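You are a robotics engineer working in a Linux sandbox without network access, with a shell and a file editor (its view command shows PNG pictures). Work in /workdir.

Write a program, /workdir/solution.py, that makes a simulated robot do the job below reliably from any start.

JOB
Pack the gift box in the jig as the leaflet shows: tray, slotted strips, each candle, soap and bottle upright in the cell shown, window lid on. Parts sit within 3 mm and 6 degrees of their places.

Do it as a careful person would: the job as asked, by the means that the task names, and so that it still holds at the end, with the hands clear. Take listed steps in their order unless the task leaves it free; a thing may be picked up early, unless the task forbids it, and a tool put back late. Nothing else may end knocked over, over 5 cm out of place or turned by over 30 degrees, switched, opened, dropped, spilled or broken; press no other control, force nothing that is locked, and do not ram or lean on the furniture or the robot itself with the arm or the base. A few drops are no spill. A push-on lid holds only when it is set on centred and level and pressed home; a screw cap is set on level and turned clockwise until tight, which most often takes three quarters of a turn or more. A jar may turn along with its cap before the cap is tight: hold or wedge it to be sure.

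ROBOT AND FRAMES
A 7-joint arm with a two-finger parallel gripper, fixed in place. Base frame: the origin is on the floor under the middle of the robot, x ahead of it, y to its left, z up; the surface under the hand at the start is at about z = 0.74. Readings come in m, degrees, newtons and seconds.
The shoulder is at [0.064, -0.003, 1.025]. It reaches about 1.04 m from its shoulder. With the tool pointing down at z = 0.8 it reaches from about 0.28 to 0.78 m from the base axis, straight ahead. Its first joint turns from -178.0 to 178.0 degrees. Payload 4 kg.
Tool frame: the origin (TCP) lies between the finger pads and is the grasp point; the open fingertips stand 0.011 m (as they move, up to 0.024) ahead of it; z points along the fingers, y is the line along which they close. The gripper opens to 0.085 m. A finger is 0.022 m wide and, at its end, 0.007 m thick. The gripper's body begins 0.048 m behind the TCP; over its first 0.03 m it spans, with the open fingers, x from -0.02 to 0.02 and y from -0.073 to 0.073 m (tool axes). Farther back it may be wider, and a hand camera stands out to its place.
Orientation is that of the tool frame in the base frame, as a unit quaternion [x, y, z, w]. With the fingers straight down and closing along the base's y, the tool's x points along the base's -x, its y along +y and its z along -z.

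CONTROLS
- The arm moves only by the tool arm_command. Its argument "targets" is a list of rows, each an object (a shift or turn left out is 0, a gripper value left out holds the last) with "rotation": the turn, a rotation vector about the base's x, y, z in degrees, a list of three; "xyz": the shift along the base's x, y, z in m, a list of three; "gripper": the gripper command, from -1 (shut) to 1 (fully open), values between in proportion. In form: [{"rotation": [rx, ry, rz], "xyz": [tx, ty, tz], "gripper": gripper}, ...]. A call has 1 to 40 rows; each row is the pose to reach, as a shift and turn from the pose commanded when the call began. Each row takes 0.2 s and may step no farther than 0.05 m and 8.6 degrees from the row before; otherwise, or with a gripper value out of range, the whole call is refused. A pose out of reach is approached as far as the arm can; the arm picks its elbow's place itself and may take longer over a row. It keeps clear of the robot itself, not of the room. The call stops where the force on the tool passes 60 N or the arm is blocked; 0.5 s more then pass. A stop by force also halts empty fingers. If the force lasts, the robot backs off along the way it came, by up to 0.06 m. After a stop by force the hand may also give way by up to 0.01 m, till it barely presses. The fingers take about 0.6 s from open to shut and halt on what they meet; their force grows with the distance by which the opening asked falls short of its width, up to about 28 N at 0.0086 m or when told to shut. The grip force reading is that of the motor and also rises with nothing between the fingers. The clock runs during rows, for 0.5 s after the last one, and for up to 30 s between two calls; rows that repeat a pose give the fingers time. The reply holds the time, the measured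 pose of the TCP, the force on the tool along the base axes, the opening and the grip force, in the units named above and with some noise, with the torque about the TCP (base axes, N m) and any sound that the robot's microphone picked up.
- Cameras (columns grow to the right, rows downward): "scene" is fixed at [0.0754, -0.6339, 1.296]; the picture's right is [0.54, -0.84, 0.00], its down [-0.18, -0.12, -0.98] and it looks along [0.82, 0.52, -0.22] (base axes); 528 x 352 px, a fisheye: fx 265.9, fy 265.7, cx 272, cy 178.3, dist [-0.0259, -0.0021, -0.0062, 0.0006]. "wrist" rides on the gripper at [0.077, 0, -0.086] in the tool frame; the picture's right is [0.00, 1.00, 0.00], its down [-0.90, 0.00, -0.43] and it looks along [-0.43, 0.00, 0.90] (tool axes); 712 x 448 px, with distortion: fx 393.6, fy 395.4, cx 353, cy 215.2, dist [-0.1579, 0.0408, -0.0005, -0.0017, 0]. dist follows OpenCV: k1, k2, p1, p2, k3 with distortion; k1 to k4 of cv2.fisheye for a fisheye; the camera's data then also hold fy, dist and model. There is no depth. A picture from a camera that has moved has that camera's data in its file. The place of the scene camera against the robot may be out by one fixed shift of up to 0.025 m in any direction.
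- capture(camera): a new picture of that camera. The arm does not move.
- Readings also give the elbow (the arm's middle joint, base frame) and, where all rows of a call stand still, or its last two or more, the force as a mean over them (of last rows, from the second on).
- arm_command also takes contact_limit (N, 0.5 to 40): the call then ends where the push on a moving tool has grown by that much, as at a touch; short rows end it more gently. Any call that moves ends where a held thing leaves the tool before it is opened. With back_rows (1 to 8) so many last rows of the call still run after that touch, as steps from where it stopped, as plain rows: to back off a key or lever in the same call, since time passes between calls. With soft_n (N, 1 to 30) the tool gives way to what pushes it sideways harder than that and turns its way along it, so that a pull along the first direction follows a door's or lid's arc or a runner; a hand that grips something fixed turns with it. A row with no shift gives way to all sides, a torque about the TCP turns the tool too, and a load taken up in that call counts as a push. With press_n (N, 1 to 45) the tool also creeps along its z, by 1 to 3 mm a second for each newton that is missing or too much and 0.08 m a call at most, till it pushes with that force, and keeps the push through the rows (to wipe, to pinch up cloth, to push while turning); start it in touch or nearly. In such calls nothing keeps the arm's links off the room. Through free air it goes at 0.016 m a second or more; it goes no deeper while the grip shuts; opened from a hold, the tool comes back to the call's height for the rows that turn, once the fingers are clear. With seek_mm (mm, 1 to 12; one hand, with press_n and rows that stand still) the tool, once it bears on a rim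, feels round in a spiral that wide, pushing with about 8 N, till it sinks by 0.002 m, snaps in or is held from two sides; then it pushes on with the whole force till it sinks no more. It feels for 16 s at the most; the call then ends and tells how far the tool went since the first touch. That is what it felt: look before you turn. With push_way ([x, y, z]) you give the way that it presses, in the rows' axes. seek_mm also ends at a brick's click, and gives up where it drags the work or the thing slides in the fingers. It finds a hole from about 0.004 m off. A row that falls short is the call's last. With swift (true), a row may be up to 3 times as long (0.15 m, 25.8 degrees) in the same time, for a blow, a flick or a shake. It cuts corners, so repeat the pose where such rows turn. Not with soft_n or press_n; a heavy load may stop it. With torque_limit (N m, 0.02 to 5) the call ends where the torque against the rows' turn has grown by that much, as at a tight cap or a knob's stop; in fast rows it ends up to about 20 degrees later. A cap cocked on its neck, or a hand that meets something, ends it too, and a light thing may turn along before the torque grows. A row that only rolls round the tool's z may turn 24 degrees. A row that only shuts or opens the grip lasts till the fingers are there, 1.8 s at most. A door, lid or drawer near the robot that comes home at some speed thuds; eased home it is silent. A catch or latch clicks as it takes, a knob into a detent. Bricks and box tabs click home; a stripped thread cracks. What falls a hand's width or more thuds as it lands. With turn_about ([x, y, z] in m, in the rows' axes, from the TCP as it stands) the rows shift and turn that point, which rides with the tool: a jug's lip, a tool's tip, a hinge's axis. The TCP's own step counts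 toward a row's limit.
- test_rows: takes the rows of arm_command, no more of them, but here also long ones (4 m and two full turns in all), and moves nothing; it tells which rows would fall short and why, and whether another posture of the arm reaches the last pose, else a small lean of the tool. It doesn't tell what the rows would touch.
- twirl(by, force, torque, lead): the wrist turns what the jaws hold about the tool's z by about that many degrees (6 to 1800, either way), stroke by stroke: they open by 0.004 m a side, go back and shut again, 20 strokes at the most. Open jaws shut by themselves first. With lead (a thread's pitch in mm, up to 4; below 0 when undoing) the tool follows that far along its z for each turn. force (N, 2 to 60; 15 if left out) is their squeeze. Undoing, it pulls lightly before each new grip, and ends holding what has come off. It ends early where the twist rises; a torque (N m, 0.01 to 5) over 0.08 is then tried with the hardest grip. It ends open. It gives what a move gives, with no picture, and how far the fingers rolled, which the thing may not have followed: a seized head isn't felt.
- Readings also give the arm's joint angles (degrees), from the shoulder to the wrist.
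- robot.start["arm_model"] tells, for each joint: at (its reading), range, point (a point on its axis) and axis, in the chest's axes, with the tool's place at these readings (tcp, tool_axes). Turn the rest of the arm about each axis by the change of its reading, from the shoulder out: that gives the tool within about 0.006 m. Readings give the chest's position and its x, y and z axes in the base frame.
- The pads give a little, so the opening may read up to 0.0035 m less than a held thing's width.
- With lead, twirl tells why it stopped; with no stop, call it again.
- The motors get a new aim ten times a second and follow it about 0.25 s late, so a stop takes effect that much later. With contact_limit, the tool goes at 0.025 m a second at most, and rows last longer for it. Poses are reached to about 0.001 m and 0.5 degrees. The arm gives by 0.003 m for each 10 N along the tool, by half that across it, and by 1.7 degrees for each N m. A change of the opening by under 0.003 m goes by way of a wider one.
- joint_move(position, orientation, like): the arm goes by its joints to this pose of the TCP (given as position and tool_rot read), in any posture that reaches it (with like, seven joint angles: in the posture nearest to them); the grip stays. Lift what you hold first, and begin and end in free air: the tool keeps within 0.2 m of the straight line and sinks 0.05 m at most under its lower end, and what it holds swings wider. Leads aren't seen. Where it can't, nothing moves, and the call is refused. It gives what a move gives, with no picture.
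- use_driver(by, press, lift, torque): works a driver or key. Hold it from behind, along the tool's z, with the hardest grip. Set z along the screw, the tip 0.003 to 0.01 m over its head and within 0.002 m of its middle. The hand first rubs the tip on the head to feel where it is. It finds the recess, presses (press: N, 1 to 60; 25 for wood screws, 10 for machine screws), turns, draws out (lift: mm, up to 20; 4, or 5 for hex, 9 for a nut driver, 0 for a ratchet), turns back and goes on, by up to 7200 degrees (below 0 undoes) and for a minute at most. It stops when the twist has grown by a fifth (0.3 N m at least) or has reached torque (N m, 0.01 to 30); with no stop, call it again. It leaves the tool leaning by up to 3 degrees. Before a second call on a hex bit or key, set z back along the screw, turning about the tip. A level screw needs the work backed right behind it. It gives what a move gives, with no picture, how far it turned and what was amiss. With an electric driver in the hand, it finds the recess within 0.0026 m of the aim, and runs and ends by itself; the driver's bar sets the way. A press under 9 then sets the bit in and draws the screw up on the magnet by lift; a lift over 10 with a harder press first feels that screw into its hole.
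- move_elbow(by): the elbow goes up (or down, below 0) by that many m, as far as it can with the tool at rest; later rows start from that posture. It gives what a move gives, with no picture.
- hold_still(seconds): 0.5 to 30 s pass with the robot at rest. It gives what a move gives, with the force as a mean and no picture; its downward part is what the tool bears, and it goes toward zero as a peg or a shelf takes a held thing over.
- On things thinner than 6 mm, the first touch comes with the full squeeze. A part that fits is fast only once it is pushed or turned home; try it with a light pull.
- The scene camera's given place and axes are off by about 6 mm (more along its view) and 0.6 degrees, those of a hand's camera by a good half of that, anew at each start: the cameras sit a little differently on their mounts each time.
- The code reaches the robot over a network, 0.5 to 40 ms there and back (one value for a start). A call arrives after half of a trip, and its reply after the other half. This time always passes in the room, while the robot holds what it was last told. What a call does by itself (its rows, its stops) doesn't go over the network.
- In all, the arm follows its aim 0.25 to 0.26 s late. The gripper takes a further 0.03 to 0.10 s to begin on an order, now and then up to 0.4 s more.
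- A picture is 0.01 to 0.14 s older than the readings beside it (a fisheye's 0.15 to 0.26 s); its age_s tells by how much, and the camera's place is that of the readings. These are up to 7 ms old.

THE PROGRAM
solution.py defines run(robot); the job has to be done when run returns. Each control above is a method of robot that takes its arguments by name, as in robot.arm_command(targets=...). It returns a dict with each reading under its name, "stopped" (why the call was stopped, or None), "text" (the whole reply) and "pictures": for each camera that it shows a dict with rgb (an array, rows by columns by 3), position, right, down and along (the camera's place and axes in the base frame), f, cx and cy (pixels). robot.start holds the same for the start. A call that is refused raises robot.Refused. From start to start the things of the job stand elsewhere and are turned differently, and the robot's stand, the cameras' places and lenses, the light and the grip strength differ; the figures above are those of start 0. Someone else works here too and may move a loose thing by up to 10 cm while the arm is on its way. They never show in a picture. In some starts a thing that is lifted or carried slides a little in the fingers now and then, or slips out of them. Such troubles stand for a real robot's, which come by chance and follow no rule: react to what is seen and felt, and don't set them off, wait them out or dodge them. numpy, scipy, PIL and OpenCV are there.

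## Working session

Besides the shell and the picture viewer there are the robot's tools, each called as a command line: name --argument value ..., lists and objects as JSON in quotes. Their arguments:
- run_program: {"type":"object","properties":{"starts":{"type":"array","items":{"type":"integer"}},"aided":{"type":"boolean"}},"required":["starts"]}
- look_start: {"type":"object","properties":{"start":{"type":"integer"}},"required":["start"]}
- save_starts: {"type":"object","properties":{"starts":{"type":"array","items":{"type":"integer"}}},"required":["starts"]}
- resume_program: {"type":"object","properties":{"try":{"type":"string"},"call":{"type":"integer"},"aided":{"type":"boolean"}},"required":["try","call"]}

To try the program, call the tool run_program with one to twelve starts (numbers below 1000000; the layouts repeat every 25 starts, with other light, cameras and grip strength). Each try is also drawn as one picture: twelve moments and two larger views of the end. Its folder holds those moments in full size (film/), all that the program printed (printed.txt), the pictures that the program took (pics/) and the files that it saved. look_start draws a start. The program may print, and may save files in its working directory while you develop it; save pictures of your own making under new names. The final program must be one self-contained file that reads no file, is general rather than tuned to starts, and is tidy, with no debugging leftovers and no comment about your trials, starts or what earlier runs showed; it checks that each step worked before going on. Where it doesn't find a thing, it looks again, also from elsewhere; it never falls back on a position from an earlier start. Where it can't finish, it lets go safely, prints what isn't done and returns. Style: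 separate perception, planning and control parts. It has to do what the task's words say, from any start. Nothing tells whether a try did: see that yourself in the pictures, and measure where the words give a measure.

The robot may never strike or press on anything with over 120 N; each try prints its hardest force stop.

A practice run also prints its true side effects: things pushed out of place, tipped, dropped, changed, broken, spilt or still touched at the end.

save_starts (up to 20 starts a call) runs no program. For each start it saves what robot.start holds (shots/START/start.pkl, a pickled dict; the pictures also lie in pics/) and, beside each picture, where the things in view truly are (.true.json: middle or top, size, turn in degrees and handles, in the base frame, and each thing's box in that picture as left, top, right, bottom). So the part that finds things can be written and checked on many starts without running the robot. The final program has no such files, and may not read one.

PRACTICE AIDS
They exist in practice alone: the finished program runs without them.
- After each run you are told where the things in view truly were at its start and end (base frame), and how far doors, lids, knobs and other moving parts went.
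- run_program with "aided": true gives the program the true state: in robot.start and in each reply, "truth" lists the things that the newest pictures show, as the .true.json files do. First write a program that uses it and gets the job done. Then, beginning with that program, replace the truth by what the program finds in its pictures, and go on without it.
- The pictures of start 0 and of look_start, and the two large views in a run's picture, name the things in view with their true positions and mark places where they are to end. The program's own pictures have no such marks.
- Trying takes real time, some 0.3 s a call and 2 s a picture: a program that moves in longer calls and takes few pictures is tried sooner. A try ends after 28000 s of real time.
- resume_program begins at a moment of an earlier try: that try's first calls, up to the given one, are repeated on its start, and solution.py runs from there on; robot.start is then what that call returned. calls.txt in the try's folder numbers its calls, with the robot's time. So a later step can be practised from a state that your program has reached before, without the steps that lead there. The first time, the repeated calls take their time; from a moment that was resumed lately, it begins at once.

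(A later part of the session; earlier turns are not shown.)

```bash
cd /workdir && ls && wc -l src/*.py && cat build.py && cat tr.sh && cat cfg.py
```

```text
a.log
base0.py
build.py
cfg.py
core.py
data.py
dev.py
dv.py
e.py
ed.py
exp
fault.py
fitjig.py
geo.py
kin.py
ld.py
lg.sh
mock.log
mock.py
mock2.py
mock_a.log
mock_b.log
mont.py
pics
res.py
runs
settle_stats.py
shots
sol_first.py
solution.py
src
src_v1
src_v2
src_v3
src_v4
src_v5
start0
t.py
t1.py
t10.py
t11.py
t12.py
t13.py
t14.py
t15.py
t16.py
t17.py
t18.py
t19.py
t2.py
t20.py
t21.py
t22.py
t23.py
t24.py
t25.py
t26.py
t27.py
t28.py
t29.py
t3.py
t30.py
t31.py
t32.py
t33.py
t34.py
t35.py
t36.py
t37.py
t4.py
t5.py
t6.py
t7.py
t8.py
t9.py
tg.py
tr.py
tr.sh
tt.py
v
x5.npy
   191 src/00_head.py
   390 src/10_picture.py
   156 src/20_things.py
   220 src/25_goods.py
   249 src/26_tumbled.py
    98 src/27_parts.py
   435 src/30_planning.py
   121 src/40_control.py
   675 src/50_job.py
  2535 total
import glob,sys
def core(): return ''.join(open(f).read() for f in sorted(glob.glob('/workdir/src/[0-9]*.py'))).rstrip()+'\n'
def write():
    import os
    t=f'/workdir/core{os.getpid()}.tmp'; open(t,'w').write(core()); os.replace(t,'/workdir/core.py')
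if __name__=='__main__':
    s=core(); open('/workdir/core.py','w').write(s)
    if len(sys.argv)>1:
        open('/workdir/solution.py','w').write(s+''.join('\n\n'+open(f).read() for f in sys.argv[1:] if f!='final'))
#!/bin/bash
# troubles of a run
for d in /workdir/runs/$1_start*; do echo "== ${d##*/}: $(grep -h 'TROUBLE\|Error' $d/log.txt | grep -v 'raise ' | sed 's/TROUBLE //; s/pack_//g; s/; the commanded.*one//' | cut -c1-${2:-90} | uniq -c | sed 's/^ *//' | head -${3:-8} | tr '\n' '|')"; done
_RATE.update(good=0.25, lid=0.7, strip=0.3); _LIMIT.update(good=3, lid=1, strip=1)
```

```bash
cd /workdir && cat src/00_head.py src/10_picture.py src/20_things.py
```

```text
"""Pack a gift box: tray into the jig, slotted strips, twelve goods as the leaflet shows, lid on.

The file has four parts:
  perception  finds the things in the wrist camera's pictures and reads the leaflet,
  planning    chooses grasps and viewpoints that the arm reaches without touching anything,
  control     moves the arm and the gripper,
  the job     strings these together, checks every step and repeats what did not work.
Lengths are in metres, angles in degrees, forces in newtons, and a pose is a 4 x 4 matrix in the base frame.
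"""
from collections import Counter, namedtuple
from contextlib import suppress
from copy import copy
from dataclasses import dataclass, field
from functools import lru_cache, partial
from itertools import permutations, product

import cv2
import numpy as np
from scipy.spatial.transform import Rotation

MM = 0.001
X, Y, Z = np.eye(3)

# Every part has its origin in the middle of its underside and its x along its length;
# the jig has it on top of its board. Pairs are half a length and half a width.
TABLE_HEIGHT = 0.74
MAT_THICKNESS = 6 * MM
PAD_CORNERS, PAD_THICKNESS = np.array([(-135.0, -89.0), (135.0, 281.0)]) * MM, 12 * MM
JIG_HALF, JIG_THICKNESS, JIG_BEVEL = np.array([140.0, 110.0]) * MM, 14 * MM, 1.5 * MM
BLOCK_OUTER, BLOCK_HEIGHT = np.array([130.4, 100.8]) * MM, 11.8 * MM
BLOCK_HALF_LENGTH, BLOCK_WIDTH, BLOCK_SPREAD = 25 * MM, 15 * MM, 70 * MM
TRAY_HALF, TRAY_STEP = np.array([113.5, 84.0]) * MM, 20 * MM
RIM_OUTER, RIM_INNER = np.array([110.0, 80.5]) * MM, np.array([104.5, 78.0]) * MM
TRAY_HEIGHT, TRAY_FLOOR, TRAY_WEIGHT = 40 * MM, 4 * MM, 0.5
STRIP_LENGTH = {"long": 214 * MM, "short": 155 * MM}
STRIP_THICKNESS, STRIP_HEIGHT = 3 * MM, 36 * MM
STRIP_PITCH, STRIP_FOOT = 33 * MM, 4 * MM
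CELL, SLOT_WIDTH = 53 * MM, 4 * MM
SLOTS = {"long": ((-CELL, 0, CELL), 19 * MM, 35 * MM), "short": ((-CELL / 2, CELL / 2), 1 * MM, 17 * MM)}
GOOD_RADIUS = 19 * MM
GOOD_HEIGHT = {"candle": 52 * MM, "soap": 54 * MM, "bottle": 60 * MM}
CAP_RADIUS, CAP_FACE_RADIUS, CAP_FOOT, BOTTLE_SHOULDER = 11 * MM, 10.35 * MM, 43 * MM, 32 * MM
BOTTLE_LABEL, SOAP_BAND, SOAP_RADIUS = (6.5 * MM, 29 * MM), (16 * MM, 35 * MM), 18.75 * MM
LID_HALF, LID_HEIGHT, LID_FRAME = np.array([114.5, 85.0]) * MM, 51 * MM, 12.2 * MM
RIBBON_HALF, BOW_HALF, BOW_HEIGHT = 6 * MM, np.array([41.0, 9.0]) * MM, 18 * MM
HEIGHT = {"tray": TRAY_HEIGHT, "long": STRIP_HEIGHT, "short": STRIP_HEIGHT, "lid": LID_HEIGHT, **GOOD_HEIGHT}
LEAFLET_LEAN, LEAFLET_SIZE = 30.0, np.array([0.41, 0.31])
PLAN_HALF, PLAN_CENTRE = np.array([41.0, 32.2]) * MM, np.array([310.0, 45.0]) * MM


class Trouble(Exception):
    """A step did not work."""


class Misfit(Trouble):
    """A strip has caught on its way in."""


class OutOfReach(Trouble):
    """The arm cannot get to where it should."""


@dataclass(eq=False)
class Part:
    """A thing to be packed. Once it is, `seat` is its pose in the tray.

    It is `lost` while its pose is only a guess, and `fresh` when that pose needs no second look.
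    `snags` are the places at which the fingers have failed to take it.
    """
    kind: str
    pose: np.ndarray
    seat: np.ndarray = None
    lost: bool = False
    fresh: bool = False
    snags: list = field(default_factory=list)

    @property
    def name(self):
        return f"{self.kind} strip" if self.kind in STRIP_LENGTH else self.kind

    @property
    def middle(self):
        return place(self.pose, Z * HEIGHT[self.kind] / 2)

    @property
    def top(self):
        return place(self.pose, Z * HEIGHT[self.kind])


# ======================================================================================
# Geometry
# ======================================================================================

def turn(vector):
    """Rotation matrix of a rotation vector in degrees."""
    return cv2.Rodrigues(np.radians(np.asarray(vector, float)))[0]


def turn_vector(matrix):
    return Rotation.from_matrix(matrix).as_rotvec(degrees=True)


def frame(position=(0, 0, 0), axes=np.eye(3)):
    pose = np.eye(4)
    pose[:3, :3], pose[:3, 3] = axes, position
    return pose


def flat(position, yaw=0.0):
    return frame(position, turn(Z * yaw))


def place(pose, points):
    """Points given in a pose's own frame, in the outer frame."""
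    return np.asarray(points, float) @ pose[:3, :3].T + pose[:3, 3]


def local(pose, points):
    """Points given in the outer frame, in a pose's own frame."""
    return (np.asarray(points, float) - pose[:3, 3]) @ pose[:3, :3]


def inverse(pose):
    return frame(local(pose, (0, 0, 0)), pose[:3, :3].T)


def shifted(pose, shift):
    return frame(pose[:3, 3] + shift, pose[:3, :3])


def swung(pose, point, vector):
    """A pose turned by a rotation vector about a point of the outer frame."""
    return frame(point, turn(vector)) @ shifted(pose, -np.asarray(point))


def norm(vectors):
    return np.linalg.norm(vectors, axis=-1)


def unit(vectors):
    return vectors / np.maximum(norm(vectors), 1e-12)[..., None]


def wrap(angle, period=360):
    return (angle + period / 2) % period - period / 2


def bearing(vector):
    return np.degrees(np.arctan2(vector[1], vector[0]))


def angle_between(a, b):
    return np.degrees(np.arccos(np.clip(unit(a) @ unit(b), -1, 1)))


def tilt(pose):
    return angle_between(pose[:3, 2], Z)


def level(pose, height=None):
    """A pose turned upright, and brought to a height if one is given."""
    return flat((*pose[:2, 3], pose[2, 3] if height is None else height), bearing(pose[:3, 0]))


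def pointing(position, axis, side=X):
    """A pose with its z along `axis` and its x as near to `side` as may be."""
    z = unit(np.asarray(axis, float))
    y = unit(np.cross(z, side if abs(z @ side) < 0.99 else Z))
    return frame(position, np.column_stack([np.cross(y, z), y, z]))


def apart(a, b):
    """Distance and angle between two poses."""
    return norm(a[:3, 3] - b[:3, 3]), norm(turn_vector(a[:3, :3].T @ b[:3, :3]))


def blend(a, b, share):
    swing = turn_vector(b[:3, :3] @ a[:3, :3].T)
    return frame(a[:3, 3] + share * (b[:3, 3] - a[:3, 3]), turn(share * swing) @ a[:3, :3])


def upturn(kind):
    """What turns a part upside down in its own place."""
    return frame(Z * HEIGHT[kind], turn(X * 180))


def fingertip(opening):
    """How far the fingertips stand ahead of the TCP; they move on an arc."""
    return np.sqrt(0.0575 ** 2 - (opening / 2 - 0.0057) ** 2) - 0.033


# ======================================================================================
# Perception: pictures
# ======================================================================================

# A colour is a stretch in the plane (log red/green, log blue/green), which shade hardly
# changes, with a tolerance. The bench top serves as the white balance.
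BENCH_CHROMA = np.array([-0.11, -0.22])
COLOURS = {
    "bench": [((-0.11, -0.22), (-0.12, -0.23), 0.06)],
    "grey": [((0.02, 0.02), (0.05, -0.03), 0.06)],
    "paper": [((0.09, -0.12), (0.10, -0.14), 0.05)],
    "jig": [((0.28, -0.20), (0.52, -0.45), 0.07)],
    "kraft": [((0.27, -0.38), (0.58, -0.90), 0.12)],
    "brown": [((0.28, -0.26), (0.55, -0.85), 0.15), ((0.28, -0.20), (0.52, -0.45), 0.09)],
    "ribbon": [((0.66, 0.05), (0.90, 0.14), 0.11)],
    "candle": [((-0.24, -0.40), (-0.50, -0.75), 0.12)],
    "soap": [((0.38, 0.00), (0.52, 0.06), 0.13)],
    "cap": [((0.08, -0.07), (0.42, 0.34), 0.15)],
    "amber": [((0.74, 0.35), (0.86, -1.40), 0.17)],
}
REMAP_LIMIT = 30000  # OpenCV looks up no more points in a row


class Camera:
    """What is learnt about the wrist camera: how it sits on its mount, and its colour cast."""

    def __init__(self):
        self.mount = np.zeros(6)
        self.cast = None

    def balance(self, chroma):
        centre = BENCH_CHROMA
        for radius in (0.09, 0.06, 0.04):
            near = chroma[norm(chroma - centre) < radius]
            if len(near) < 200:
                return np.zeros(2)
            centre = np.median(near, axis=0)
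        self.cast = centre - BENCH_CHROMA
        return self.cast


def camera_pose(data):
    u, _, v = np.linalg.svd(np.column_stack([data["right"], data["down"], data["along"]]))
    return frame(data["position"], u @ v)


class Picture:
    """A picture of the wrist camera, with the hand's pose and opening at that moment."""

    def __init__(self, data, camera, tool, opening):
        self.camera, self.tool = camera, tool
        self.rgb = np.asarray(data["rgb"], np.float32)
        self.nominal = camera_pose(data)
        self.focal = np.array([data["f"], data.get("fy", data["f"])])
        self.centre = np.array([data["cx"], data["cy"]])
        self.distortion = np.array(data.get("dist", np.zeros(5)), float)
        self.logs = np.log(cv2.GaussianBlur(self.rgb, (0, 0), 0.8) + 2)
        chroma = self.logs[..., [0, 2]] - self.logs[..., [1]]
        cast = camera.balance(chroma[::4, ::4]) if camera.cast is None else camera.cast
        self.chroma = (chroma - cast).astype(np.float32)
        self.free = self._free_of_fingers(opening)
        self._colours = {}

    def pose(self, mount=None):
        mount = self.camera.mount if mount is None else mount
        return self.nominal @ frame(mount[:3], turn(mount[3:]))

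    @property
    def eye(self):
        return self.pose()[:3, 3]

    def project(self, points, mount=None):
        seen = local(self.pose(mount), points)
        ideal = seen[..., :2] / np.maximum(seen[..., 2:], 1e-3)
        x, y = ideal[..., 0], ideal[..., 1]
        r2 = np.minimum(x * x + y * y, 3)
        k1, k2, p1, p2, k3 = self.distortion
        skew = np.stack([2 * p1 * x * y + p2 * (r2 + 2 * x * x), p1 * (r2 + 2 * y * y) + 2 * p2 * x * y], -1)
        bent = ideal * (1 + r2 * (k1 + r2 * (k2 + r2 * k3)))[..., None] + skew * (r2 < 3)[..., None]
        return bent * self.focal + self.centre

    def rays(self, pixels):
        bent = (np.asarray(pixels, float).reshape(-1, 1, 2) - self.centre) / self.focal
        ideal = cv2.undistortPoints(bent, np.eye(3), self.distortion).reshape(-1, 2)
        return unit(np.column_stack([ideal, np.ones(len(ideal))]) @ self.pose()[:3, :3].T)

    def colour(self, name):
        """For each pixel, from 0 to 1, how well it matches a named colour."""
        if name not in self._colours:
            self._colours[name] = colour_match(self.chroma, name)
        return self._colours[name]

    def read(self, image, pixels):
        """Values of an image of this picture's size between its pixels."""
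        spots = np.clip(pixels, -9, 9999).astype(np.float32).reshape(1, -1, 2)
        values = [cv2.remap(image, spots[:, first:first + REMAP_LIMIT], None, cv2.INTER_LINEAR, borderValue=0)[0]
                  for first in range(0, spots.shape[1], REMAP_LIMIT)]
        return np.concatenate(values or [np.zeros(0)]).reshape(pixels.shape[:-1] + image.shape[2:])

    def shows(self, pixels):
        return self.read(self.free, pixels) > 0.99

    def sample(self, name, points):
        """Colour match where points appear; NaN where they are out of sight."""
        pixels = self.project(points)
        return np.where(self.shows(pixels), self.read(self.colour(name), pixels), np.nan)

    def _free_of_fingers(self, opening):
        free = np.zeros(self.rgb.shape[:2], np.uint8)
        free[3:-3, 3:-3] = 1
        for side, piece in product((-1, 1), finger_pieces(opening, margin=1.5 * MM)):
            pixels = self.project(place(self.tool, piece * (1, side, 1)))
            cv2.fillConvexPoly(free, cv2.convexHull(np.clip(pixels, -3000, 3000).astype(np.int32)), 0)
        return free.astype(np.float32)


def colour_match(chroma, name):
    match = 0
    for start, end, tolerance in COLOURS[name]:
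        run = np.subtract(end, start).astype(np.float32)
        a, b = chroma[..., 0] - np.float32(start[0]), chroma[..., 1] - np.float32(start[1])
        share = np.clip((a * run[0] + b * run[1]) / (run @ run), 0, 1)
        miss = ((a - share * run[0]) ** 2 + (b - share * run[1]) ** 2) / np.float32(tolerance ** 2)
        match = np.maximum(match, 1 / (1 + miss ** 3))
    return match


def finger_pieces(opening, margin=0.0):
    """Corners of the convex pieces of the finger on the tool's +y side."""
    face, tip = opening / 2, fingertip(opening)

    def section(back, half_width, inner, outer):
        return [(x, y, tip - back) for x in (-half_width - margin, half_width + margin) for y in (inner, outer + margin)]

    end = section(-margin, 0.011, face - margin / 3, face + 0.007)
    root = section(0.037, 0.011, face - margin / 3, face + 0.014)
    joint = section(0.039, 0.019, face + 0.001, face + 0.018)
    knuckle = section(0.047, 0.019, face + 0.001, face + 0.031)
    palm = section(tip + 0.064, 0.019, 0.010, 0.066 + face / 6)
    return [np.array(a + b) for a, b in ((end, root), (joint, knuckle), (knuckle, palm))]


# ======================================================================================
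# Perception: fitting the edges of a known shape to pictures
# ======================================================================================

# Points on edges, in a part's frame, with the edges' direction and the way out of the face
# that they bound. `look` is that face's colour, "bright" (brighter than what lies beyond)
# or "any".
Edges = namedtuple("Edges", "points along outward look")
Fit = namedtuple("Fit", "pose support count")
MOUNT_SLACK = [3 * MM, 3 * MM, 5 * MM, 0.3, 0.3, 0.3]


def line(start, end, outward, look, spacing=6 * MM):
    start, end = np.asarray(start, float), np.asarray(end, float)
    count = max(2, int(norm(end - start) / spacing))
    points = start + np.outer((np.arange(count) + 0.5) / count, end - start)
    return Edges(points, np.tile(unit(end - start), (count, 1)), np.tile(outward, (count, 1)).astype(float), look)


def rectangle(half, height, look, inward=False, spacing=6 * MM):
    edges = []
    for out, run in ((X, Y), (-X, Y), (Y, X), (-Y, X)):
        middle, reach = out * (*half, 0) + Z * height, run * (*half, 0) * 0.96
        edges.append(line(middle - reach, middle + reach, -out if inward else out, look, spacing))
    return edges


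def some(edges, keep):
    return Edges(edges.points[keep], edges.along[keep], edges.outward[keep], edges.look)


def box(half, bottom, top):
    return np.array([(-half[0], -half[1], bottom), (half[0], half[1], top)])


def crosses(corners, eye, points, beyond=False):
    """Whether the sight lines to points pass through a box before them, or also beyond them."""
    run = points - eye
    run = np.where(np.abs(run) < 1e-9, 1e-9, run)
    ends = (corners[:, None] - eye) / run
    enter, leave = ends.min(axis=0).max(axis=1), ends.max(axis=0).min(axis=1)
    return (enter < leave) & (leave > 0) & (beyond | (enter < 1))


def silhouette(boxes, eye, look, spacing=6 * MM):
    """The outline of a body made of boxes, as seen from `eye`."""
    edges = []
    for index, corners in enumerate(boxes):
        for axis, i, j in product(range(3), (0, 1), (0, 1)):
            a, b = (axis + 1) % 3, (axis + 2) % 3
< truncated lines 384-432 >
...(half / step), round(half / step) + 1) * step
    return np.array(list(product(ticks, ticks, heights)))


def match_edges(picture, pose, edges, reach):
    """Search across projected edges for those in the picture.

    Returns the part's points in sight, the pixels found, their normals and which were found.
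    """
    results = []
    for look, own, points, pixels, normal in project_edges(picture, pose, edges):
        shown = picture.shows(pixels[:, None] + normal[:, None] * [[-2], [2]]).all(axis=1)
        if not shown.any():
            continue
        own, points, pixels, normal = (a[shown] for a in (own, points, pixels, normal))
        tangent = normal[:, ::-1] * (1, -1)
        span = np.maximum(reach * picture.focal[0] / norm(points - picture.eye), 1.5)
        steps = np.arange(-np.ceil(span.max()) - 3, np.ceil(span.max()) + 3.1, 0.5)
        across = pixels[:, None] + normal[:, None] * steps[:, None]

        def profile(image):
            return sum(picture.read(image, across + k * tangent[:, None]) for k in (-1.5, -0.5, 0.5, 1.5)) / 4

        colours = profile(picture.rgb)
        fall = colours[:, 3:-5] + colours[:, 2:-6] - colours[:, 5:-3] - colours[:, 6:-2]
        slope = np.maximum(fall.mean(axis=2), 0) if look == "bright" else norm(fall) / np.sqrt(3)
        offsets = steps[4:-4]
        score = np.sqrt(slope) * (slope > 3) * picture.shows(across[:, 4:-4])
        if look in COLOURS:
            match = profile(picture.colour(look))
            score = score * np.maximum(match[:, :-8] - match[:, 8:] - 0.2, 0)
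        score = score * np.maximum(1 - 0.5 * (offsets / span[:, None]) ** 2, 0) * (np.abs(offsets) <= span[:, None])
        before, at, after = slope[:, :-2], slope[:, 1:-1], slope[:, 2:]
        score = score[:, 1:-1] * ((at >= before) & (at > after))
        best = np.arange(len(own)), score.argmax(axis=1)
        fraction = 0.5 * (before - after)[best] / np.minimum((before - 2 * at + after)[best], -1e-6)
        offset = offsets[1:-1][best[1]] + 0.5 * np.clip(fraction, -1, 1)
        results.append((own, pixels + normal * offset[:, None], normal, score[best] > 0))
    return [np.concatenate(column) for column in zip(*results)]


def nudged(pose, change):
    return pose @ frame(change[:3], turn(change[3:6]))


def fit_edges(guess, outline, pictures, reach, slack, calibrate=False):
    """Move a part from a guessed pose until its edges lie on those in the pictures.

    `outline(eye)` gives the edges that an eye in the part's frame sees, `reach` is how far off
    they may be, and `slack` how far the part may shift along and turn about its own axes.
    With `calibrate`, the camera's seat on its mount is fitted along with the part.
    """
    camera = pictures[0].camera
    slack = np.concatenate([slack, MOUNT_SLACK if calibrate else []])
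    state = np.concatenate([np.zeros(6), camera.mount if calibrate else []]) / slack
    reaches = [reach * 0.6 ** k for k in range(12) if reach * 0.6 ** k > 1.2 * MM] + [1.2 * MM, 1.0 * MM]
    support, count = 0.0, 0
    for reach in reaches:
        pose = nudged(guess, state * slack)
        matches = [(p, match_edges(p, pose, outline(local(pose, p.eye)), reach)) for p in pictures]
        matches = [(p, found) for p, found in matches if found]
        if not matches:
            return Fit(pose, 0.0, 0)

        def misses(values):
            values = values * slack
            moved, mount = nudged(guess, values), values[6:] if calibrate else None
            return np.concatenate([np.sum((p.project(place(moved, own), mount) - pixels) * normal, axis=1)[found]
                                   for p, (own, pixels, normal, found) in matches])

        pixel = np.mean([norm(pose[:3, 3] - p.eye) / p.focal[0] for p, _ in matches])
        scale = max(0.4, 0.25 * reach / pixel)
        miss = misses(state)
        jacobian = np.column_stack([(misses(state + 1e-3 * step) - miss) / 1e-3 for step in np.eye(len(state))])
        change = np.zeros(len(state))
        for _ in range(6):
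            weight = 1 / (1 + ((miss + jacobian @ change) / scale) ** 2) / (2.5 * scale) ** 2
            stiffness = jacobian.T @ (jacobian * weight[:, None]) + np.eye(len(state))
            change = -np.linalg.solve(stiffness, jacobian.T @ (weight * miss) + state)
        state = state + change
        if calibrate:
            camera.mount = (state * slack)[6:]
        count = int(np.sum(np.abs(misses(state)) < max(1.0, 0.55 * MM / pixel)))
        support = count / sum(len(found[0]) for _, found in matches)
    return Fit(nudged(guess, state * slack), support, count)


def slack(x, y, z, roll, pitch, yaw):
    """How far a part may be off, given in millimetres and degrees."""
    return np.array([x * MM, y * MM, z * MM, roll, pitch, yaw])


# ======================================================================================
# Perception: searching the bench for a shape
# ======================================================================================

def ground_grid(centre, half, height, step):
    x, y = np.meshgrid(np.arange(-half, half, step), np.arange(-half, half, step))
    return np.stack([x + centre[0], y + centre[1], np.full_like(x, height)], axis=-1)


def evidence(pictures, colour, points, strict=True):
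    """From -1 to 1, whether points show a colour (in all pictures if `strict`); 0 if unseen."""
    stack = np.array([picture.sample(colour, points) for picture in pictures])
    seen = np.isfinite(stack)
    value = np.where(seen, stack, 1).min(axis=0) if strict else np.nansum(stack, axis=0) / np.maximum(seen.sum(axis=0), 1)
    return np.where(seen.any(axis=0), 2 * value - 1, 0).astype(np.float32)


def search(layers, grid, radius, yaws, keep=1):
    """The best level poses of a pattern, each with its score of at most 1.

    A layer is a map of evidence on `grid` with a function that tells where, in the part's
    frame, the evidence should be there (1) and where it should not (-1).
    """
    step = grid[0, 1, 0] - grid[0, 0, 0]
    ticks = np.arange(-int(radius / step), int(radius / step) + 1) * step
    window = np.stack(np.meshgrid(ticks, ticks, [0.0]), axis=-1)[:, :, 0]
    scores = []
    for yaw in yaws:
        own, total, parts = local(flat((0, 0, 0), yaw), window), 0, 0
        for values, pattern in layers:
            wanted = pattern(own[..., 0], own[..., 1])
            signs = [sign for sign in (1, -1) if np.any(wanted == sign)]
            kernel = sum(sign * (wanted == sign) / np.sum(wanted == sign) for sign in signs)
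            total = total + cv2.filter2D(values, -1, kernel.astype(np.float32), borderType=cv2.BORDER_CONSTANT)
            parts += len(signs)
        scores.append(total / parts)
    best, which = np.max(scores, axis=0), np.argmax(scores, axis=0)
    found = []
    for _ in range(keep):
        at = np.unravel_index(best.argmax(), best.shape)
        found.append((float(best[at]), flat(grid[at], yaws[which[at]])))
        best[norm(grid - grid[at]) < radius] = -1
    return found


def outside(x, y, half):
    """How far points lie outside a rectangle (inside: below 0)."""
    return np.maximum(np.abs(x) - half[0], np.abs(y) - half[1])


def slab(half, depth, rim):
    """Pattern of a rectangle: filled to `depth` from its edge, with a clear `rim` around it."""
    def pattern(x, y):
        distance = outside(x, y, half)
        return ((distance < 0) & (distance > -depth)).astype(int) - ((distance > 0) & (distance < rim))
    return pattern


# ======================================================================================
# Perception: the jig, the tray, the strips and the lid
# ======================================================================================

SLIDING = slack(10, 10, 0.03, 0.02, 0.02, 2)
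# For each of the jig's blocks, the middle of its outer side, the way out of that side and the way along it.
BLOCKS = ([(s * BLOCK_OUTER[0] * X, s * X, Y) for s in (-1, 1)]
          + [(s * BLOCK_OUTER[1] * Y + t * BLOCK_SPREAD * X, s * Y, X) for s, t in product((-1, 1), (-1, 1))])


def board_outline(eye):
    return rectangle(JIG_HALF, -JIG_BEVEL, "brown")


def jig_outline(eye):
    edges = [edge for edge in board_outline(eye) if (eye - edge.points[0]) @ edge.outward[0] < 0]
    for middle, out, run in BLOCKS:
        top = middle + BLOCK_HEIGHT * Z
        edges.append(line(top - run * BLOCK_HALF_LENGTH * 0.9, top + run * BLOCK_HALF_LENGTH * 0.9, out, "bright"))
        for side in (-run, run):
            corner = top + side * BLOCK_HALF_LENGTH
            edges.append(line(corner - out * 0.002, corner - out * 0.011, side, "bright", 3 * MM))
    return edges


def find_jig(pictures):
    """The jig, with its x to the robot's right and its y away from the robot, or None."""
    grid = ground_grid((0.45, 0.2), 0.65, TABLE_HEIGHT + JIG_THICKNESS, 6 * MM)
    layers = [(evidence(pictures, "jig", grid), slab(JIG_HALF, 0.2, 0)),
              (evidence(pictures, "brown", grid), slab(JIG_HALF, 0.02, 0.02))]
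    (score, pose), = search(layers, grid, 0.21, np.arange(0, 180, 3))
    if score < 0.4:
        return None
    if pose[:2, 1] @ pose[:2, 3] < 0:
        pose = pose @ flat((0, 0, 0), 180)
    fit = fit_edges(pose, board_outline, pictures, 12 * MM, slack(10, 10, 3, 0.5, 0.5, 3))
    return fit.pose if fit.support > 0.4 else None


def calibrate_on_jig(jig, pictures):
    """Fit the jig and the camera's mount together to pictures taken from several sides."""
    rough = fit_edges(level(jig, TABLE_HEIGHT + JIG_THICKNESS), board_outline, pictures, 14 * MM, SLIDING, calibrate=True)
    return fit_edges(rough.pose, jig_outline, pictures, 2 * MM, SLIDING, calibrate=True)


def refit_jig(guess, pictures):
    fit = fit_edges(level(guess, TABLE_HEIGHT + JIG_THICKNESS), board_outline, pictures, 8 * MM, SLIDING)
    return fit.pose if fit.support > 0.55 else None


def tray_silhouette(eye):
    return silhouette([box(TRAY_HALF, 0, TRAY_STEP), box(RIM_OUTER, TRAY_STEP, TRAY_HEIGHT)], eye, "brown")


def tray_rim(eye, spacing=6 * MM):
    """Both edges of the rim's top, which is lit better than the walls below it."""
    edges = rectangle(RIM_OUTER, TRAY_HEIGHT, "bright", spacing=spacing)
    for edge in rectangle(RIM_INNER, TRAY_HEIGHT, "bright", inward=True, spacing=spacing):
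        if (eye - edge.points[0]) @ edge.outward[0] > 0.1 * eye[2]:
            edges.append(some(edge, np.abs(np.abs(edge.points[:, 1]) - CELL / 2) > 6 * MM))
    return edges


def tray_outline(eye):
    return tray_silhouette(eye) + tray_rim(eye)


def refine_tray(guess, pictures, reach):
    """The silhouette guides best on the bench, and the rim on the jig, which is brown too."""
    roughs = [fit_edges(guess, outline, pictures, reach, slack(10, 10, 5, 3, 3, 4)) for outline in (tray_silhouette, tray_rim)]
    return max((fit_edges(rough.pose, tray_outline, pictures, 1.5 * MM, slack(3, 3, 3, 2, 2, 2)) for rough in roughs),
               key=lambda fit: fit.count)


def find_tray(pictures, near, within):
    grid = ground_grid(near, within + 0.15, TABLE_HEIGHT + MAT_THICKNESS + TRAY_HEIGHT, 5 * MM)
    layers = [(evidence(pictures, "kraft", grid), slab(RIM_OUTER, 0.2, 0.02))]
    fits = [refine_tray(shifted(pose, -TRAY_HEIGHT * Z), pictures, 12 * MM)
            for score, pose in search(layers, grid, 0.17, np.arange(0, 180, 3), keep=2) if score > 0.35]
    return best_fit(fits)


def best_fit(fits, support=0.5, count=30):
    return max((fit for fit in fits if fit.support > support and fit.count > count), key=lambda fit: fit.count, default=None)


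def strip_outline(kind, buried=0.0):
    """Edges of a strip whose lowest `buried` is hidden."""
    half = np.array([STRIP_LENGTH[kind], STRIP_THICKNESS]) / 2

    def outline(eye):
        edges = silhouette([box(half, buried, STRIP_HEIGHT)], eye, "brown", 4 * MM)
        edges = [edge for edge in edges if not buried or edge.points[:, 2].max() > buried + MM]
        creases = rectangle(half, STRIP_HEIGHT, "bright")
        return edges + [edge for edge in creases if (eye - edge.points[0]) @ edge.outward[0] > 0 and eye[2] > STRIP_HEIGHT]
    return outline


RACK = ["short"] * 3 + ["long"] * 2


def refine_standing_strip(kind, guess, pictures, reach):
    return fit_edges(guess, strip_outline(kind, PAD_THICKNESS - STRIP_FOOT), pictures, reach, slack(5, 4, 0.5, 2, 0.3, 2))


def find_rack(pictures, jig):
    """The poses of the five strips that stand in the pad, from near to far, or None."""
    def pattern(x, y):
        wanted = np.zeros(x.shape, int)
        for index, kind in enumerate(RACK):
            off, end = np.abs(y - (index - 2) * STRIP_PITCH), np.abs(x) - STRIP_LENGTH[kind] / 2
            wanted += (off < 2.5 * MM) & (end < 0)
            wanted -= (off < 2.5 * MM) & (end > 4 * MM) & (end < 0.03) | (np.abs(off - 0.014) < 2 * MM) & (end < 0)
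        return wanted

    foot = TABLE_HEIGHT + STRIP_FOOT
    grid = ground_grid(place(jig, (-0.33, -0.08, 0)), 0.27, foot + 0.7 * STRIP_HEIGHT, 2.5 * MM)
    yaws = bearing(jig[:3, 0]) + np.arange(-20, 20.1, 1.5)
    (score, rack), = search([(evidence(pictures, "brown", grid, strict=False), pattern)], grid, 0.16, yaws)
    rack[2, 3] = foot
    fits = [refine_standing_strip(kind, rack @ frame((index - 2) * STRIP_PITCH * Y), pictures, 6 * MM)
            for index, kind in enumerate(RACK)]
    return [fit.pose for fit in fits] if score > 0.25 and all(fit.support > 0.3 for fit in fits) else None


def lid_silhouette(eye):
    return silhouette([box(LID_HALF, 0, LID_HEIGHT)], eye, "brown")


def lid_outline(eye):
    edges = lid_silhouette(eye) + rectangle(LID_HALF - LID_FRAME, LID_HEIGHT, "bright", inward=True)
    edges += [edge for edge in rectangle(LID_HALF, LID_HEIGHT, "bright") if (eye - edge.points[0]) @ edge.outward[0] > 0]
    edges = [some(edge, np.abs(edge.points[:, 0]) > RIBBON_HALF + 3 * MM) for edge in edges]
    for across, along in product((-1, 1), (-1, 1)):
        start = np.array([across * RIBBON_HALF, along * 0.025, LID_HEIGHT])
        edges.append(line(start, start + along * 0.055 * Y, across * X, "ribbon"))
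    return edges


def refine_lid(guess, pictures, reach):
    rough = fit_edges(guess, lid_silhouette, pictures, reach, slack(10, 10, 5, 3, 3, 4))
    return fit_edges(rough.pose, lid_outline, pictures, 2.5 * MM, slack(3, 3, 3, 2, 2, 2))


def find_lid(pictures, near, within):
    def ribbon(x, y):
        return (outside(x, y, (RIBBON_HALF, LID_HALF[1])) < 0).astype(int)

    grid = ground_grid(near, within + 0.15, TABLE_HEIGHT + PAD_THICKNESS + LID_HEIGHT, 4 * MM)
    layers = [(evidence(pictures, "kraft", grid, strict=False), slab(LID_HALF, LID_FRAME, 0.02)),
              (evidence(pictures, "ribbon", grid, strict=False), ribbon)]
    fits = [refine_lid(shifted(pose, -LID_HEIGHT * Z), pictures, 12 * MM)
            for score, pose in search(layers, grid, 0.17, np.arange(0, 180, 3), keep=2) if score > 0.15]
    return best_fit(fits, support=0.4)
```

```bash
cd /workdir && sed -n 188,245p src/10_picture.py; cat src/25_goods.py
```

```text
    """The outline of a body made of boxes, as seen from `eye`."""
    edges = []
    for index, corners in enumerate(boxes):
        for axis, i, j in product(range(3), (0, 1), (0, 1)):
            a, b = (axis + 1) % 3, (axis + 2) % 3
            out_a, out_b = np.eye(3)[a] * (2 * i - 1), np.eye(3)[b] * (2 * j - 1)
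            ends = corners.copy()
            ends[:, a], ends[:, b] = corners[i, a], corners[j, b]
            if ((eye - ends[0]) @ out_a > 0) == ((eye - ends[0]) @ out_b > 0):
                continue
            edge = line(ends[0], ends[1], out_a + out_b, look, spacing)
            for other in boxes[:index] + boxes[index + 1:]:
                edge = some(edge, ~crosses(other, eye, edge.points, beyond=True))
            edges.append(edge)
    return edges


def project_edges(picture, pose, edges):
    """For each look, the edge points in the part's and the base frame, their pixels and outward normals."""
    for look in sorted({edge.look for edge in edges if len(edge.points)}):
        own, along, outward = (np.concatenate([edge[k] for edge in edges if edge.look == look]) for k in range(3))
        points = place(pose, np.array([own, own + along * 1e-4, own + outward * 1e-4]))
        pixels, ahead, beside = picture.project(points)
        normal = unit(ahead - pixels)[:, ::-1] * (1, -1)
        normal *= np.sign(np.sum((beside - pixels) * normal, axis=1))[:, None]
        yield look, own, points[0], pixels, normal


def rank_edges(poses, shifts, outline, pictures, width=2 * MM):
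    """Try each pose at each shift; returns each at its best shift, with its score."""
    ranked = []
    for pose in poses:
        score = np.zeros(len(shifts))
        for picture in pictures:
            for look, _, points, _, normal in project_edges(picture, pose, outline(local(pose, picture.eye))):
                centre = points.mean(axis=0)
                pixels = picture.project(points) + (picture.project(centre + shifts) - picture.project(centre))[:, None]
                step = normal * max(2.0, width * picture.focal[0] / norm(centre - picture.eye))
                image = picture.colour(look) if look in COLOURS else picture.logs
                fall = picture.read(image, pixels - step) - picture.read(image, pixels + step)
                if look not in COLOURS:
                    fall = np.clip((fall.mean(axis=-1) if look == "bright" else norm(fall) / np.sqrt(3)) / 0.35, -1, 1)
                score += np.sum((fall - 0.3) * picture.shows(pixels), axis=1)
        ranked.append((score.max(), shifted(pose, shifts[score.argmax()])))
    return ranked


def scan_edges(*arguments):
    """Poses at their best shifts, the best first."""
    return [pose for _, pose in sorted(rank_edges(*arguments), key=lambda rank: -rank[0])]


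def lattice(half, step, heights=(0.0,)):
    ticks = np.arange(-round(half / step), round(half / step) + 1) * step
    return np.array(list(product(ticks, ticks, heights)))


def match_edges(picture, pose, edges, reach):
# ======================================================================================
# Perception: the goods and the leaflet
# ======================================================================================

GOOD_COLOUR = {"candle": "candle", "soap": "soap", "bottle": "amber"}
ROUNDING = {"candle": 1.5 * MM, "soap": 3 * MM, "bottle": 1 * MM}
PRINTED_CHROMA = {"candle": (-0.08, -0.46), "soap": (0.46, -0.14), "bottle": (0.22, -0.17)}


def ring(eye, radius, height, half, look, way=0):
    """The "near" or "far" half of a circle round the axis; `way` points out of its face along the axis."""
    angles = np.radians(bearing(eye) + np.arange(5, 360, 10))
    radial = np.column_stack([np.cos(angles), np.sin(angles), np.zeros(len(angles))])
    near = radial @ eye > radius
    edge = Edges(radial * radius + height * Z, np.cross(Z, radial), np.tile(way * Z, (len(angles), 1)) if way else radial, look)
    return some(edge, near if half == "near" else ~near)


def flanks(eye, radius, low, high, look):
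    """The two lines where a cylinder's side turns away from the eye."""
    distance = norm(eye[:2])
    if distance < 2 * radius:
        return []
    sides = [turn(Z * (bearing(eye) + sign * np.degrees(np.arccos(radius / distance)))) @ X for sign in (-1, 1)]
    return [line(side * radius + low * Z, side * radius + high * Z, side, look, 3 * MM) for side in sides]


def end_face(eye, radius, height, way, look, rounding):
    """Edges of the rounded end of a cylinder that faces along `way` of its axis."""
    def rim(half, look, crease=False):
        core = ring(eye, radius - rounding, height - way * rounding, half, look)
        slant = unit(core.outward + way * Z)
        normal = slant if crease else unit(np.cross(core.along, core.points - eye))
        normal = normal * np.sign(np.sum(normal * slant, axis=1))[:, None]
        return core._replace(points=core.points + rounding * normal, outward=normal)

    if (eye[2] - height) * way > 0:
        return [rim("far", look), rim("near", "any", crease=True)]
    return [rim("near", look)]


def good_outline(kind):
    height, colour, rounding = GOOD_HEIGHT[kind], GOOD_COLOUR[kind], ROUNDING[kind]

    def candle(eye):
        ends = end_face(eye, GOOD_RADIUS, height, 1, colour, rounding) + end_face(eye, GOOD_RADIUS, 0, -1, colour, rounding)
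        return ends + flanks(eye, GOOD_RADIUS, 0, height, colour)

    def soap(eye):
        edges = end_face(eye, SOAP_RADIUS, height, 1, colour, rounding) + flanks(eye, SOAP_RADIUS, SOAP_BAND[1], height - rounding, colour)
        edges += end_face(eye, SOAP_RADIUS, 0, -1, "any", rounding) + flanks(eye, GOOD_RADIUS, rounding, SOAP_BAND[1], "any")
        if norm(eye[:2]) > 0.25 * norm(eye):
            edges += [ring(eye, GOOD_RADIUS, SOAP_BAND[0], "near", "any", 1), ring(eye, GOOD_RADIUS, SOAP_BAND[1], "near", colour, -1)]
        return edges

    def bottle(eye):
        cap = end_face(eye, CAP_RADIUS, height, 1, "any", rounding) + flanks(eye, CAP_RADIUS, CAP_FOOT, height, "any")
        glass = end_face(eye, GOOD_RADIUS, 0, -1, "any", rounding) + flanks(eye, GOOD_RADIUS, 0, BOTTLE_SHOULDER, "any")
        if norm(eye[:2]) > 0.25 * norm(eye):
            glass += [ring(eye, GOOD_RADIUS, z, "near", "bright", way) for z, way in zip(BOTTLE_LABEL, (-1, 1))]
        if eye[2] > 0.6 * norm(eye):
            far = ring(eye, GOOD_RADIUS, BOTTLE_SHOULDER, "far", colour)
            glass.append(some(far, ~crosses(box((CAP_RADIUS, CAP_RADIUS), CAP_FOOT, height), eye, far.points)))
            glass.append(ring(eye, CAP_RADIUS, CAP_FOOT, "near", colour, 1))
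        return cap + glass

    return {"candle": candle, "soap": soap, "bottle": bottle}[kind]


def top_outlines(kind):
    """Sets of a good's edges that show while it stands in a cell; a cap's top is bright unless it is in shadow."""
    radius, look = (CAP_RADIUS, "cap") if kind == "bottle" else (SOAP_RADIUS, kind)
    height, rounding = GOOD_HEIGHT[kind], ROUNDING[kind]

    def coloured(eye):
        sides = [] if kind == "bottle" else flanks(eye, radius, height - 0.012, height - rounding, look)
        return end_face(eye, radius, height, 1, look, rounding)[:1] + sides

    def bright(eye):
        return [ring(eye, CAP_FACE_RADIUS, height, half, "bright") for half in ("near", "far")]

    return [bright, coloured] if kind == "bottle" else [coloured]


def colour_cover(good, pictures):
    """The share of a good's coloured surface that shows this colour."""
    height = GOOD_HEIGHT[good.kind]
    radial = np.array([turn(Z * angle) @ X for angle in range(0, 360, 15)])
    if good.kind == "bottle":
        patches = [(radial * 0.015 + (BOTTLE_SHOULDER + 4 * MM) * Z, unit(radial + Z))]
    else:
        patches = [(radial * GOOD_RADIUS + share * height * Z, radial) for share in (0.15, 0.25, 0.75, 0.85)]
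        patches += [(radial * 0.012 + end * height * Z, np.tile((2 * end - 1) * Z, (len(radial), 1))) for end in (0, 1)]
    points, normals = (np.concatenate(column) for column in zip(*patches))
    values = []
    for picture in pictures:
        facing = np.sum(unit(local(good.pose, picture.eye) - points) * normals, axis=1) > 0.5
        values.extend(picture.sample(GOOD_COLOUR[good.kind], place(good.pose, points))[facing])
    return float(np.nanmean(values)) if np.isfinite(values).any() else 0.0


def refine_good(kind, guess, pictures, room=slack(5, 5, 4, 6, 6, 0.01), covers=()):
    """Fit a good's edges; the support of the result also weighs in its colour."""
    fit = fit_edges(guess, uncovered(good_outline(kind), guess, covers), pictures, 3 * MM, room)
    return fit._replace(support=fit.support * min(1.0, colour_cover(Part(kind, fit.pose), pictures) / 0.6))


def resting_poses(kind, spot, ground):
    """Ways in which a good may rest about a spot: upright, leaning, and lying."""
    mark = 0.65 * GOOD_HEIGHT[kind]
    yield frame((*spot[:2], ground))
    for lean, count in ((9, 6), (17, 10)):
        for yaw in np.arange(count) * 360 / count:
            axis = turn(Z * yaw) @ turn(Y * lean) @ Z
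            yield pointing((*spot[:2], ground + mark + 2 * MM) - mark * axis, axis)
    for yaw in range(0, 360 if kind == "bottle" else 180, 15):
        axis = turn(Z * yaw) @ X
        yield pointing((*spot[:2], ground + GOOD_RADIUS) - (mark if kind == "bottle" else GOOD_HEIGHT[kind] / 2) * axis, axis)


def fit_good(kind, spot, pictures, ground=TABLE_HEIGHT):
    """The best pose of a good that was glimpsed at a spot, or None."""
    pictures = [p for p in pictures if p.shows(p.project(spot[None])).all()]
    pictures = sorted(pictures, key=lambda p: norm(p.eye - spot))[:3]
    if not pictures:
        return None
    shifts = lattice(21 * MM, 3 * MM, (0, MAT_THICKNESS))
    guesses = scan_edges(resting_poses(kind, spot, ground), shifts, good_outline(kind), pictures)
    return best_fit([refine_good(kind, guess, pictures) for guess in guesses[:3]], count=25)


def find_goods(pictures, near, within, kinds=tuple(GOOD_HEIGHT), ground=TABLE_HEIGHT):
    """All goods that rest at about the height `ground` within a distance of a point."""
    step = 3 * MM
    grid = ground_grid(near, within + 0.03, ground + 0.038, step)
    disc = cv2.getStructuringElement(cv2.MORPH_ELLIPSE, (13, 13)).astype(np.float32)
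    fits = []
    for kind in kinds:
        stack = np.array([picture.sample(GOOD_COLOUR[kind], grid) for picture in pictures])
        shown = (np.nansum(stack, axis=0) / np.maximum(np.isfinite(stack).sum(axis=0), 1)).astype(np.float32)
        score = cv2.GaussianBlur(cv2.filter2D(shown, -1, disc / disc.sum()), (0, 0), 1.0)
        score[norm(grid[..., :2] - near[:2]) > within] = 0
        for _ in range(8):
            at = np.unravel_index(score.argmax(), score.shape)
            if score[at] < (0.08 if kind == "bottle" else 0.25):
                break
            spot = grid[at]
            score[norm(grid - spot) < 0.036] = 0
            fit = fit_good(kind, spot, pictures, ground)
            if fit is not None:
                fits.append((fit.support, Part(kind, fit.pose)))
    goods = []
    for _, good in sorted(fits, key=lambda item: -item[0]):
        if all(norm(good.middle - other.middle) > 0.03 for other in goods):
            goods.append(with_top_up(good, pictures))
    return goods


def with_top_up(good, pictures):
    """A tipped candle's top is the end with the wick, and a lying soap's is the end farther from its band."""
    both = [good, Part(good.kind, good.pose @ upturn(good.kind))]
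    if good.kind == "candle" and tilt(good.pose) > 10:
        return max(both, key=lambda part: max(wick_contrast(part, pictures), 0.06 * (tilt(part.pose) > 130)))
    if good.kind == "soap" and tilt(good.pose) > 65:
        return Part(good.kind, max((refine_good(good.kind, part.pose, pictures) for part in both), key=lambda fit: fit.count).pose)
    return good


def wick_contrast(good, pictures):
    """How much the line that would be a candle's wick stands out from what lies beside it."""
    contrasts = []
    for picture in pictures:
        axis = good.pose[:3, 2]
        side = unit(np.cross(axis, picture.eye - good.top))
        points = good.top + np.arange(3, 7.1, 0.5)[:, None, None] * MM * axis + np.arange(-4, 4.1, 0.5)[:, None] * MM * side
        pixels = picture.project(points)
        if picture.shows(pixels).all():
            values = np.log(picture.read(picture.rgb, pixels) + 5)
            ridge = values[:, 4:-4] - (values[:, :-8] + values[:, 8:]) / 2
            contrasts.append(norm(ridge).max(axis=1).mean())
    return np.mean(contrasts) if contrasts else 0.1


def find_plan(pictures, jig):
    """The pose of the leaflet's view from above, with x to the right and y up, or None."""
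    sheet = jig @ frame((0, 0.215, -JIG_THICKNESS), turn(X * (90 - LEAFLET_LEAN)))
    grid = ground_grid((0.09, 0.07), 0.16, 0.0, 2 * MM)
    layers = [(-evidence(pictures, "paper", place(sheet, grid), strict=False), slab(PLAN_HALF, 0.012, 0.008)),
              (evidence(pictures, "brown", place(sheet, grid), strict=False), slab(PLAN_HALF, 0.008, 0.008))]
    fits = []
    for _, pose in search(layers, grid, 0.065, np.arange(-9, 10, 3), keep=2):
        sight = unit(place(sheet, pose[:3, 3]) - pictures[0].eye)
        centre = pictures[0].eye + sight * (place(sheet, PLAN_CENTRE[1] * Y)[2] - pictures[0].eye[2]) / sight[2]
        fits.append(fit_edges(frame(centre, sheet[:3, :3]), lambda eye: rectangle(PLAN_HALF, 0, "brown", spacing=3 * MM),
                              pictures, 8 * MM, slack(10, 10, 10, 4, 6, 4)))
    best = best_fit(fits, support=0.6)
    return None if best is None else best.pose


def cell_centre(row, column):
    """Rows count from the far side, columns from the left."""
    return np.array([(column - 1.5) * CELL, (1 - row) * CELL, 0.0])


def read_plan(pictures, plan):
    """The kind of good for each (row, column) as the leaflet shows it, or None if unclear."""
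    scale = PLAN_HALF[0] / JIG_HALF[0]
    patch = ground_grid((0, 0), 0.009, 0.0, 2 * MM).reshape(-1, 3)
    layout = {}
    for cell in product(range(3), range(4)):
        points = place(plan, (cell_centre(*cell) + patch) * scale)
        seen = [(p, p.project(points)) for p in pictures if p.shows(p.project(points)).all()]
        if not seen:
            return None
        chroma = np.median(np.concatenate([p.read(p.chroma, pixels) for p, pixels in seen]), axis=0)
        layout[cell] = min(PRINTED_CHROMA, key=lambda kind: norm(chroma - PRINTED_CHROMA[kind]))
    kinds = list(layout.values())
    return layout if all(kinds.count(kind) == 4 for kind in GOOD_HEIGHT) else None
```

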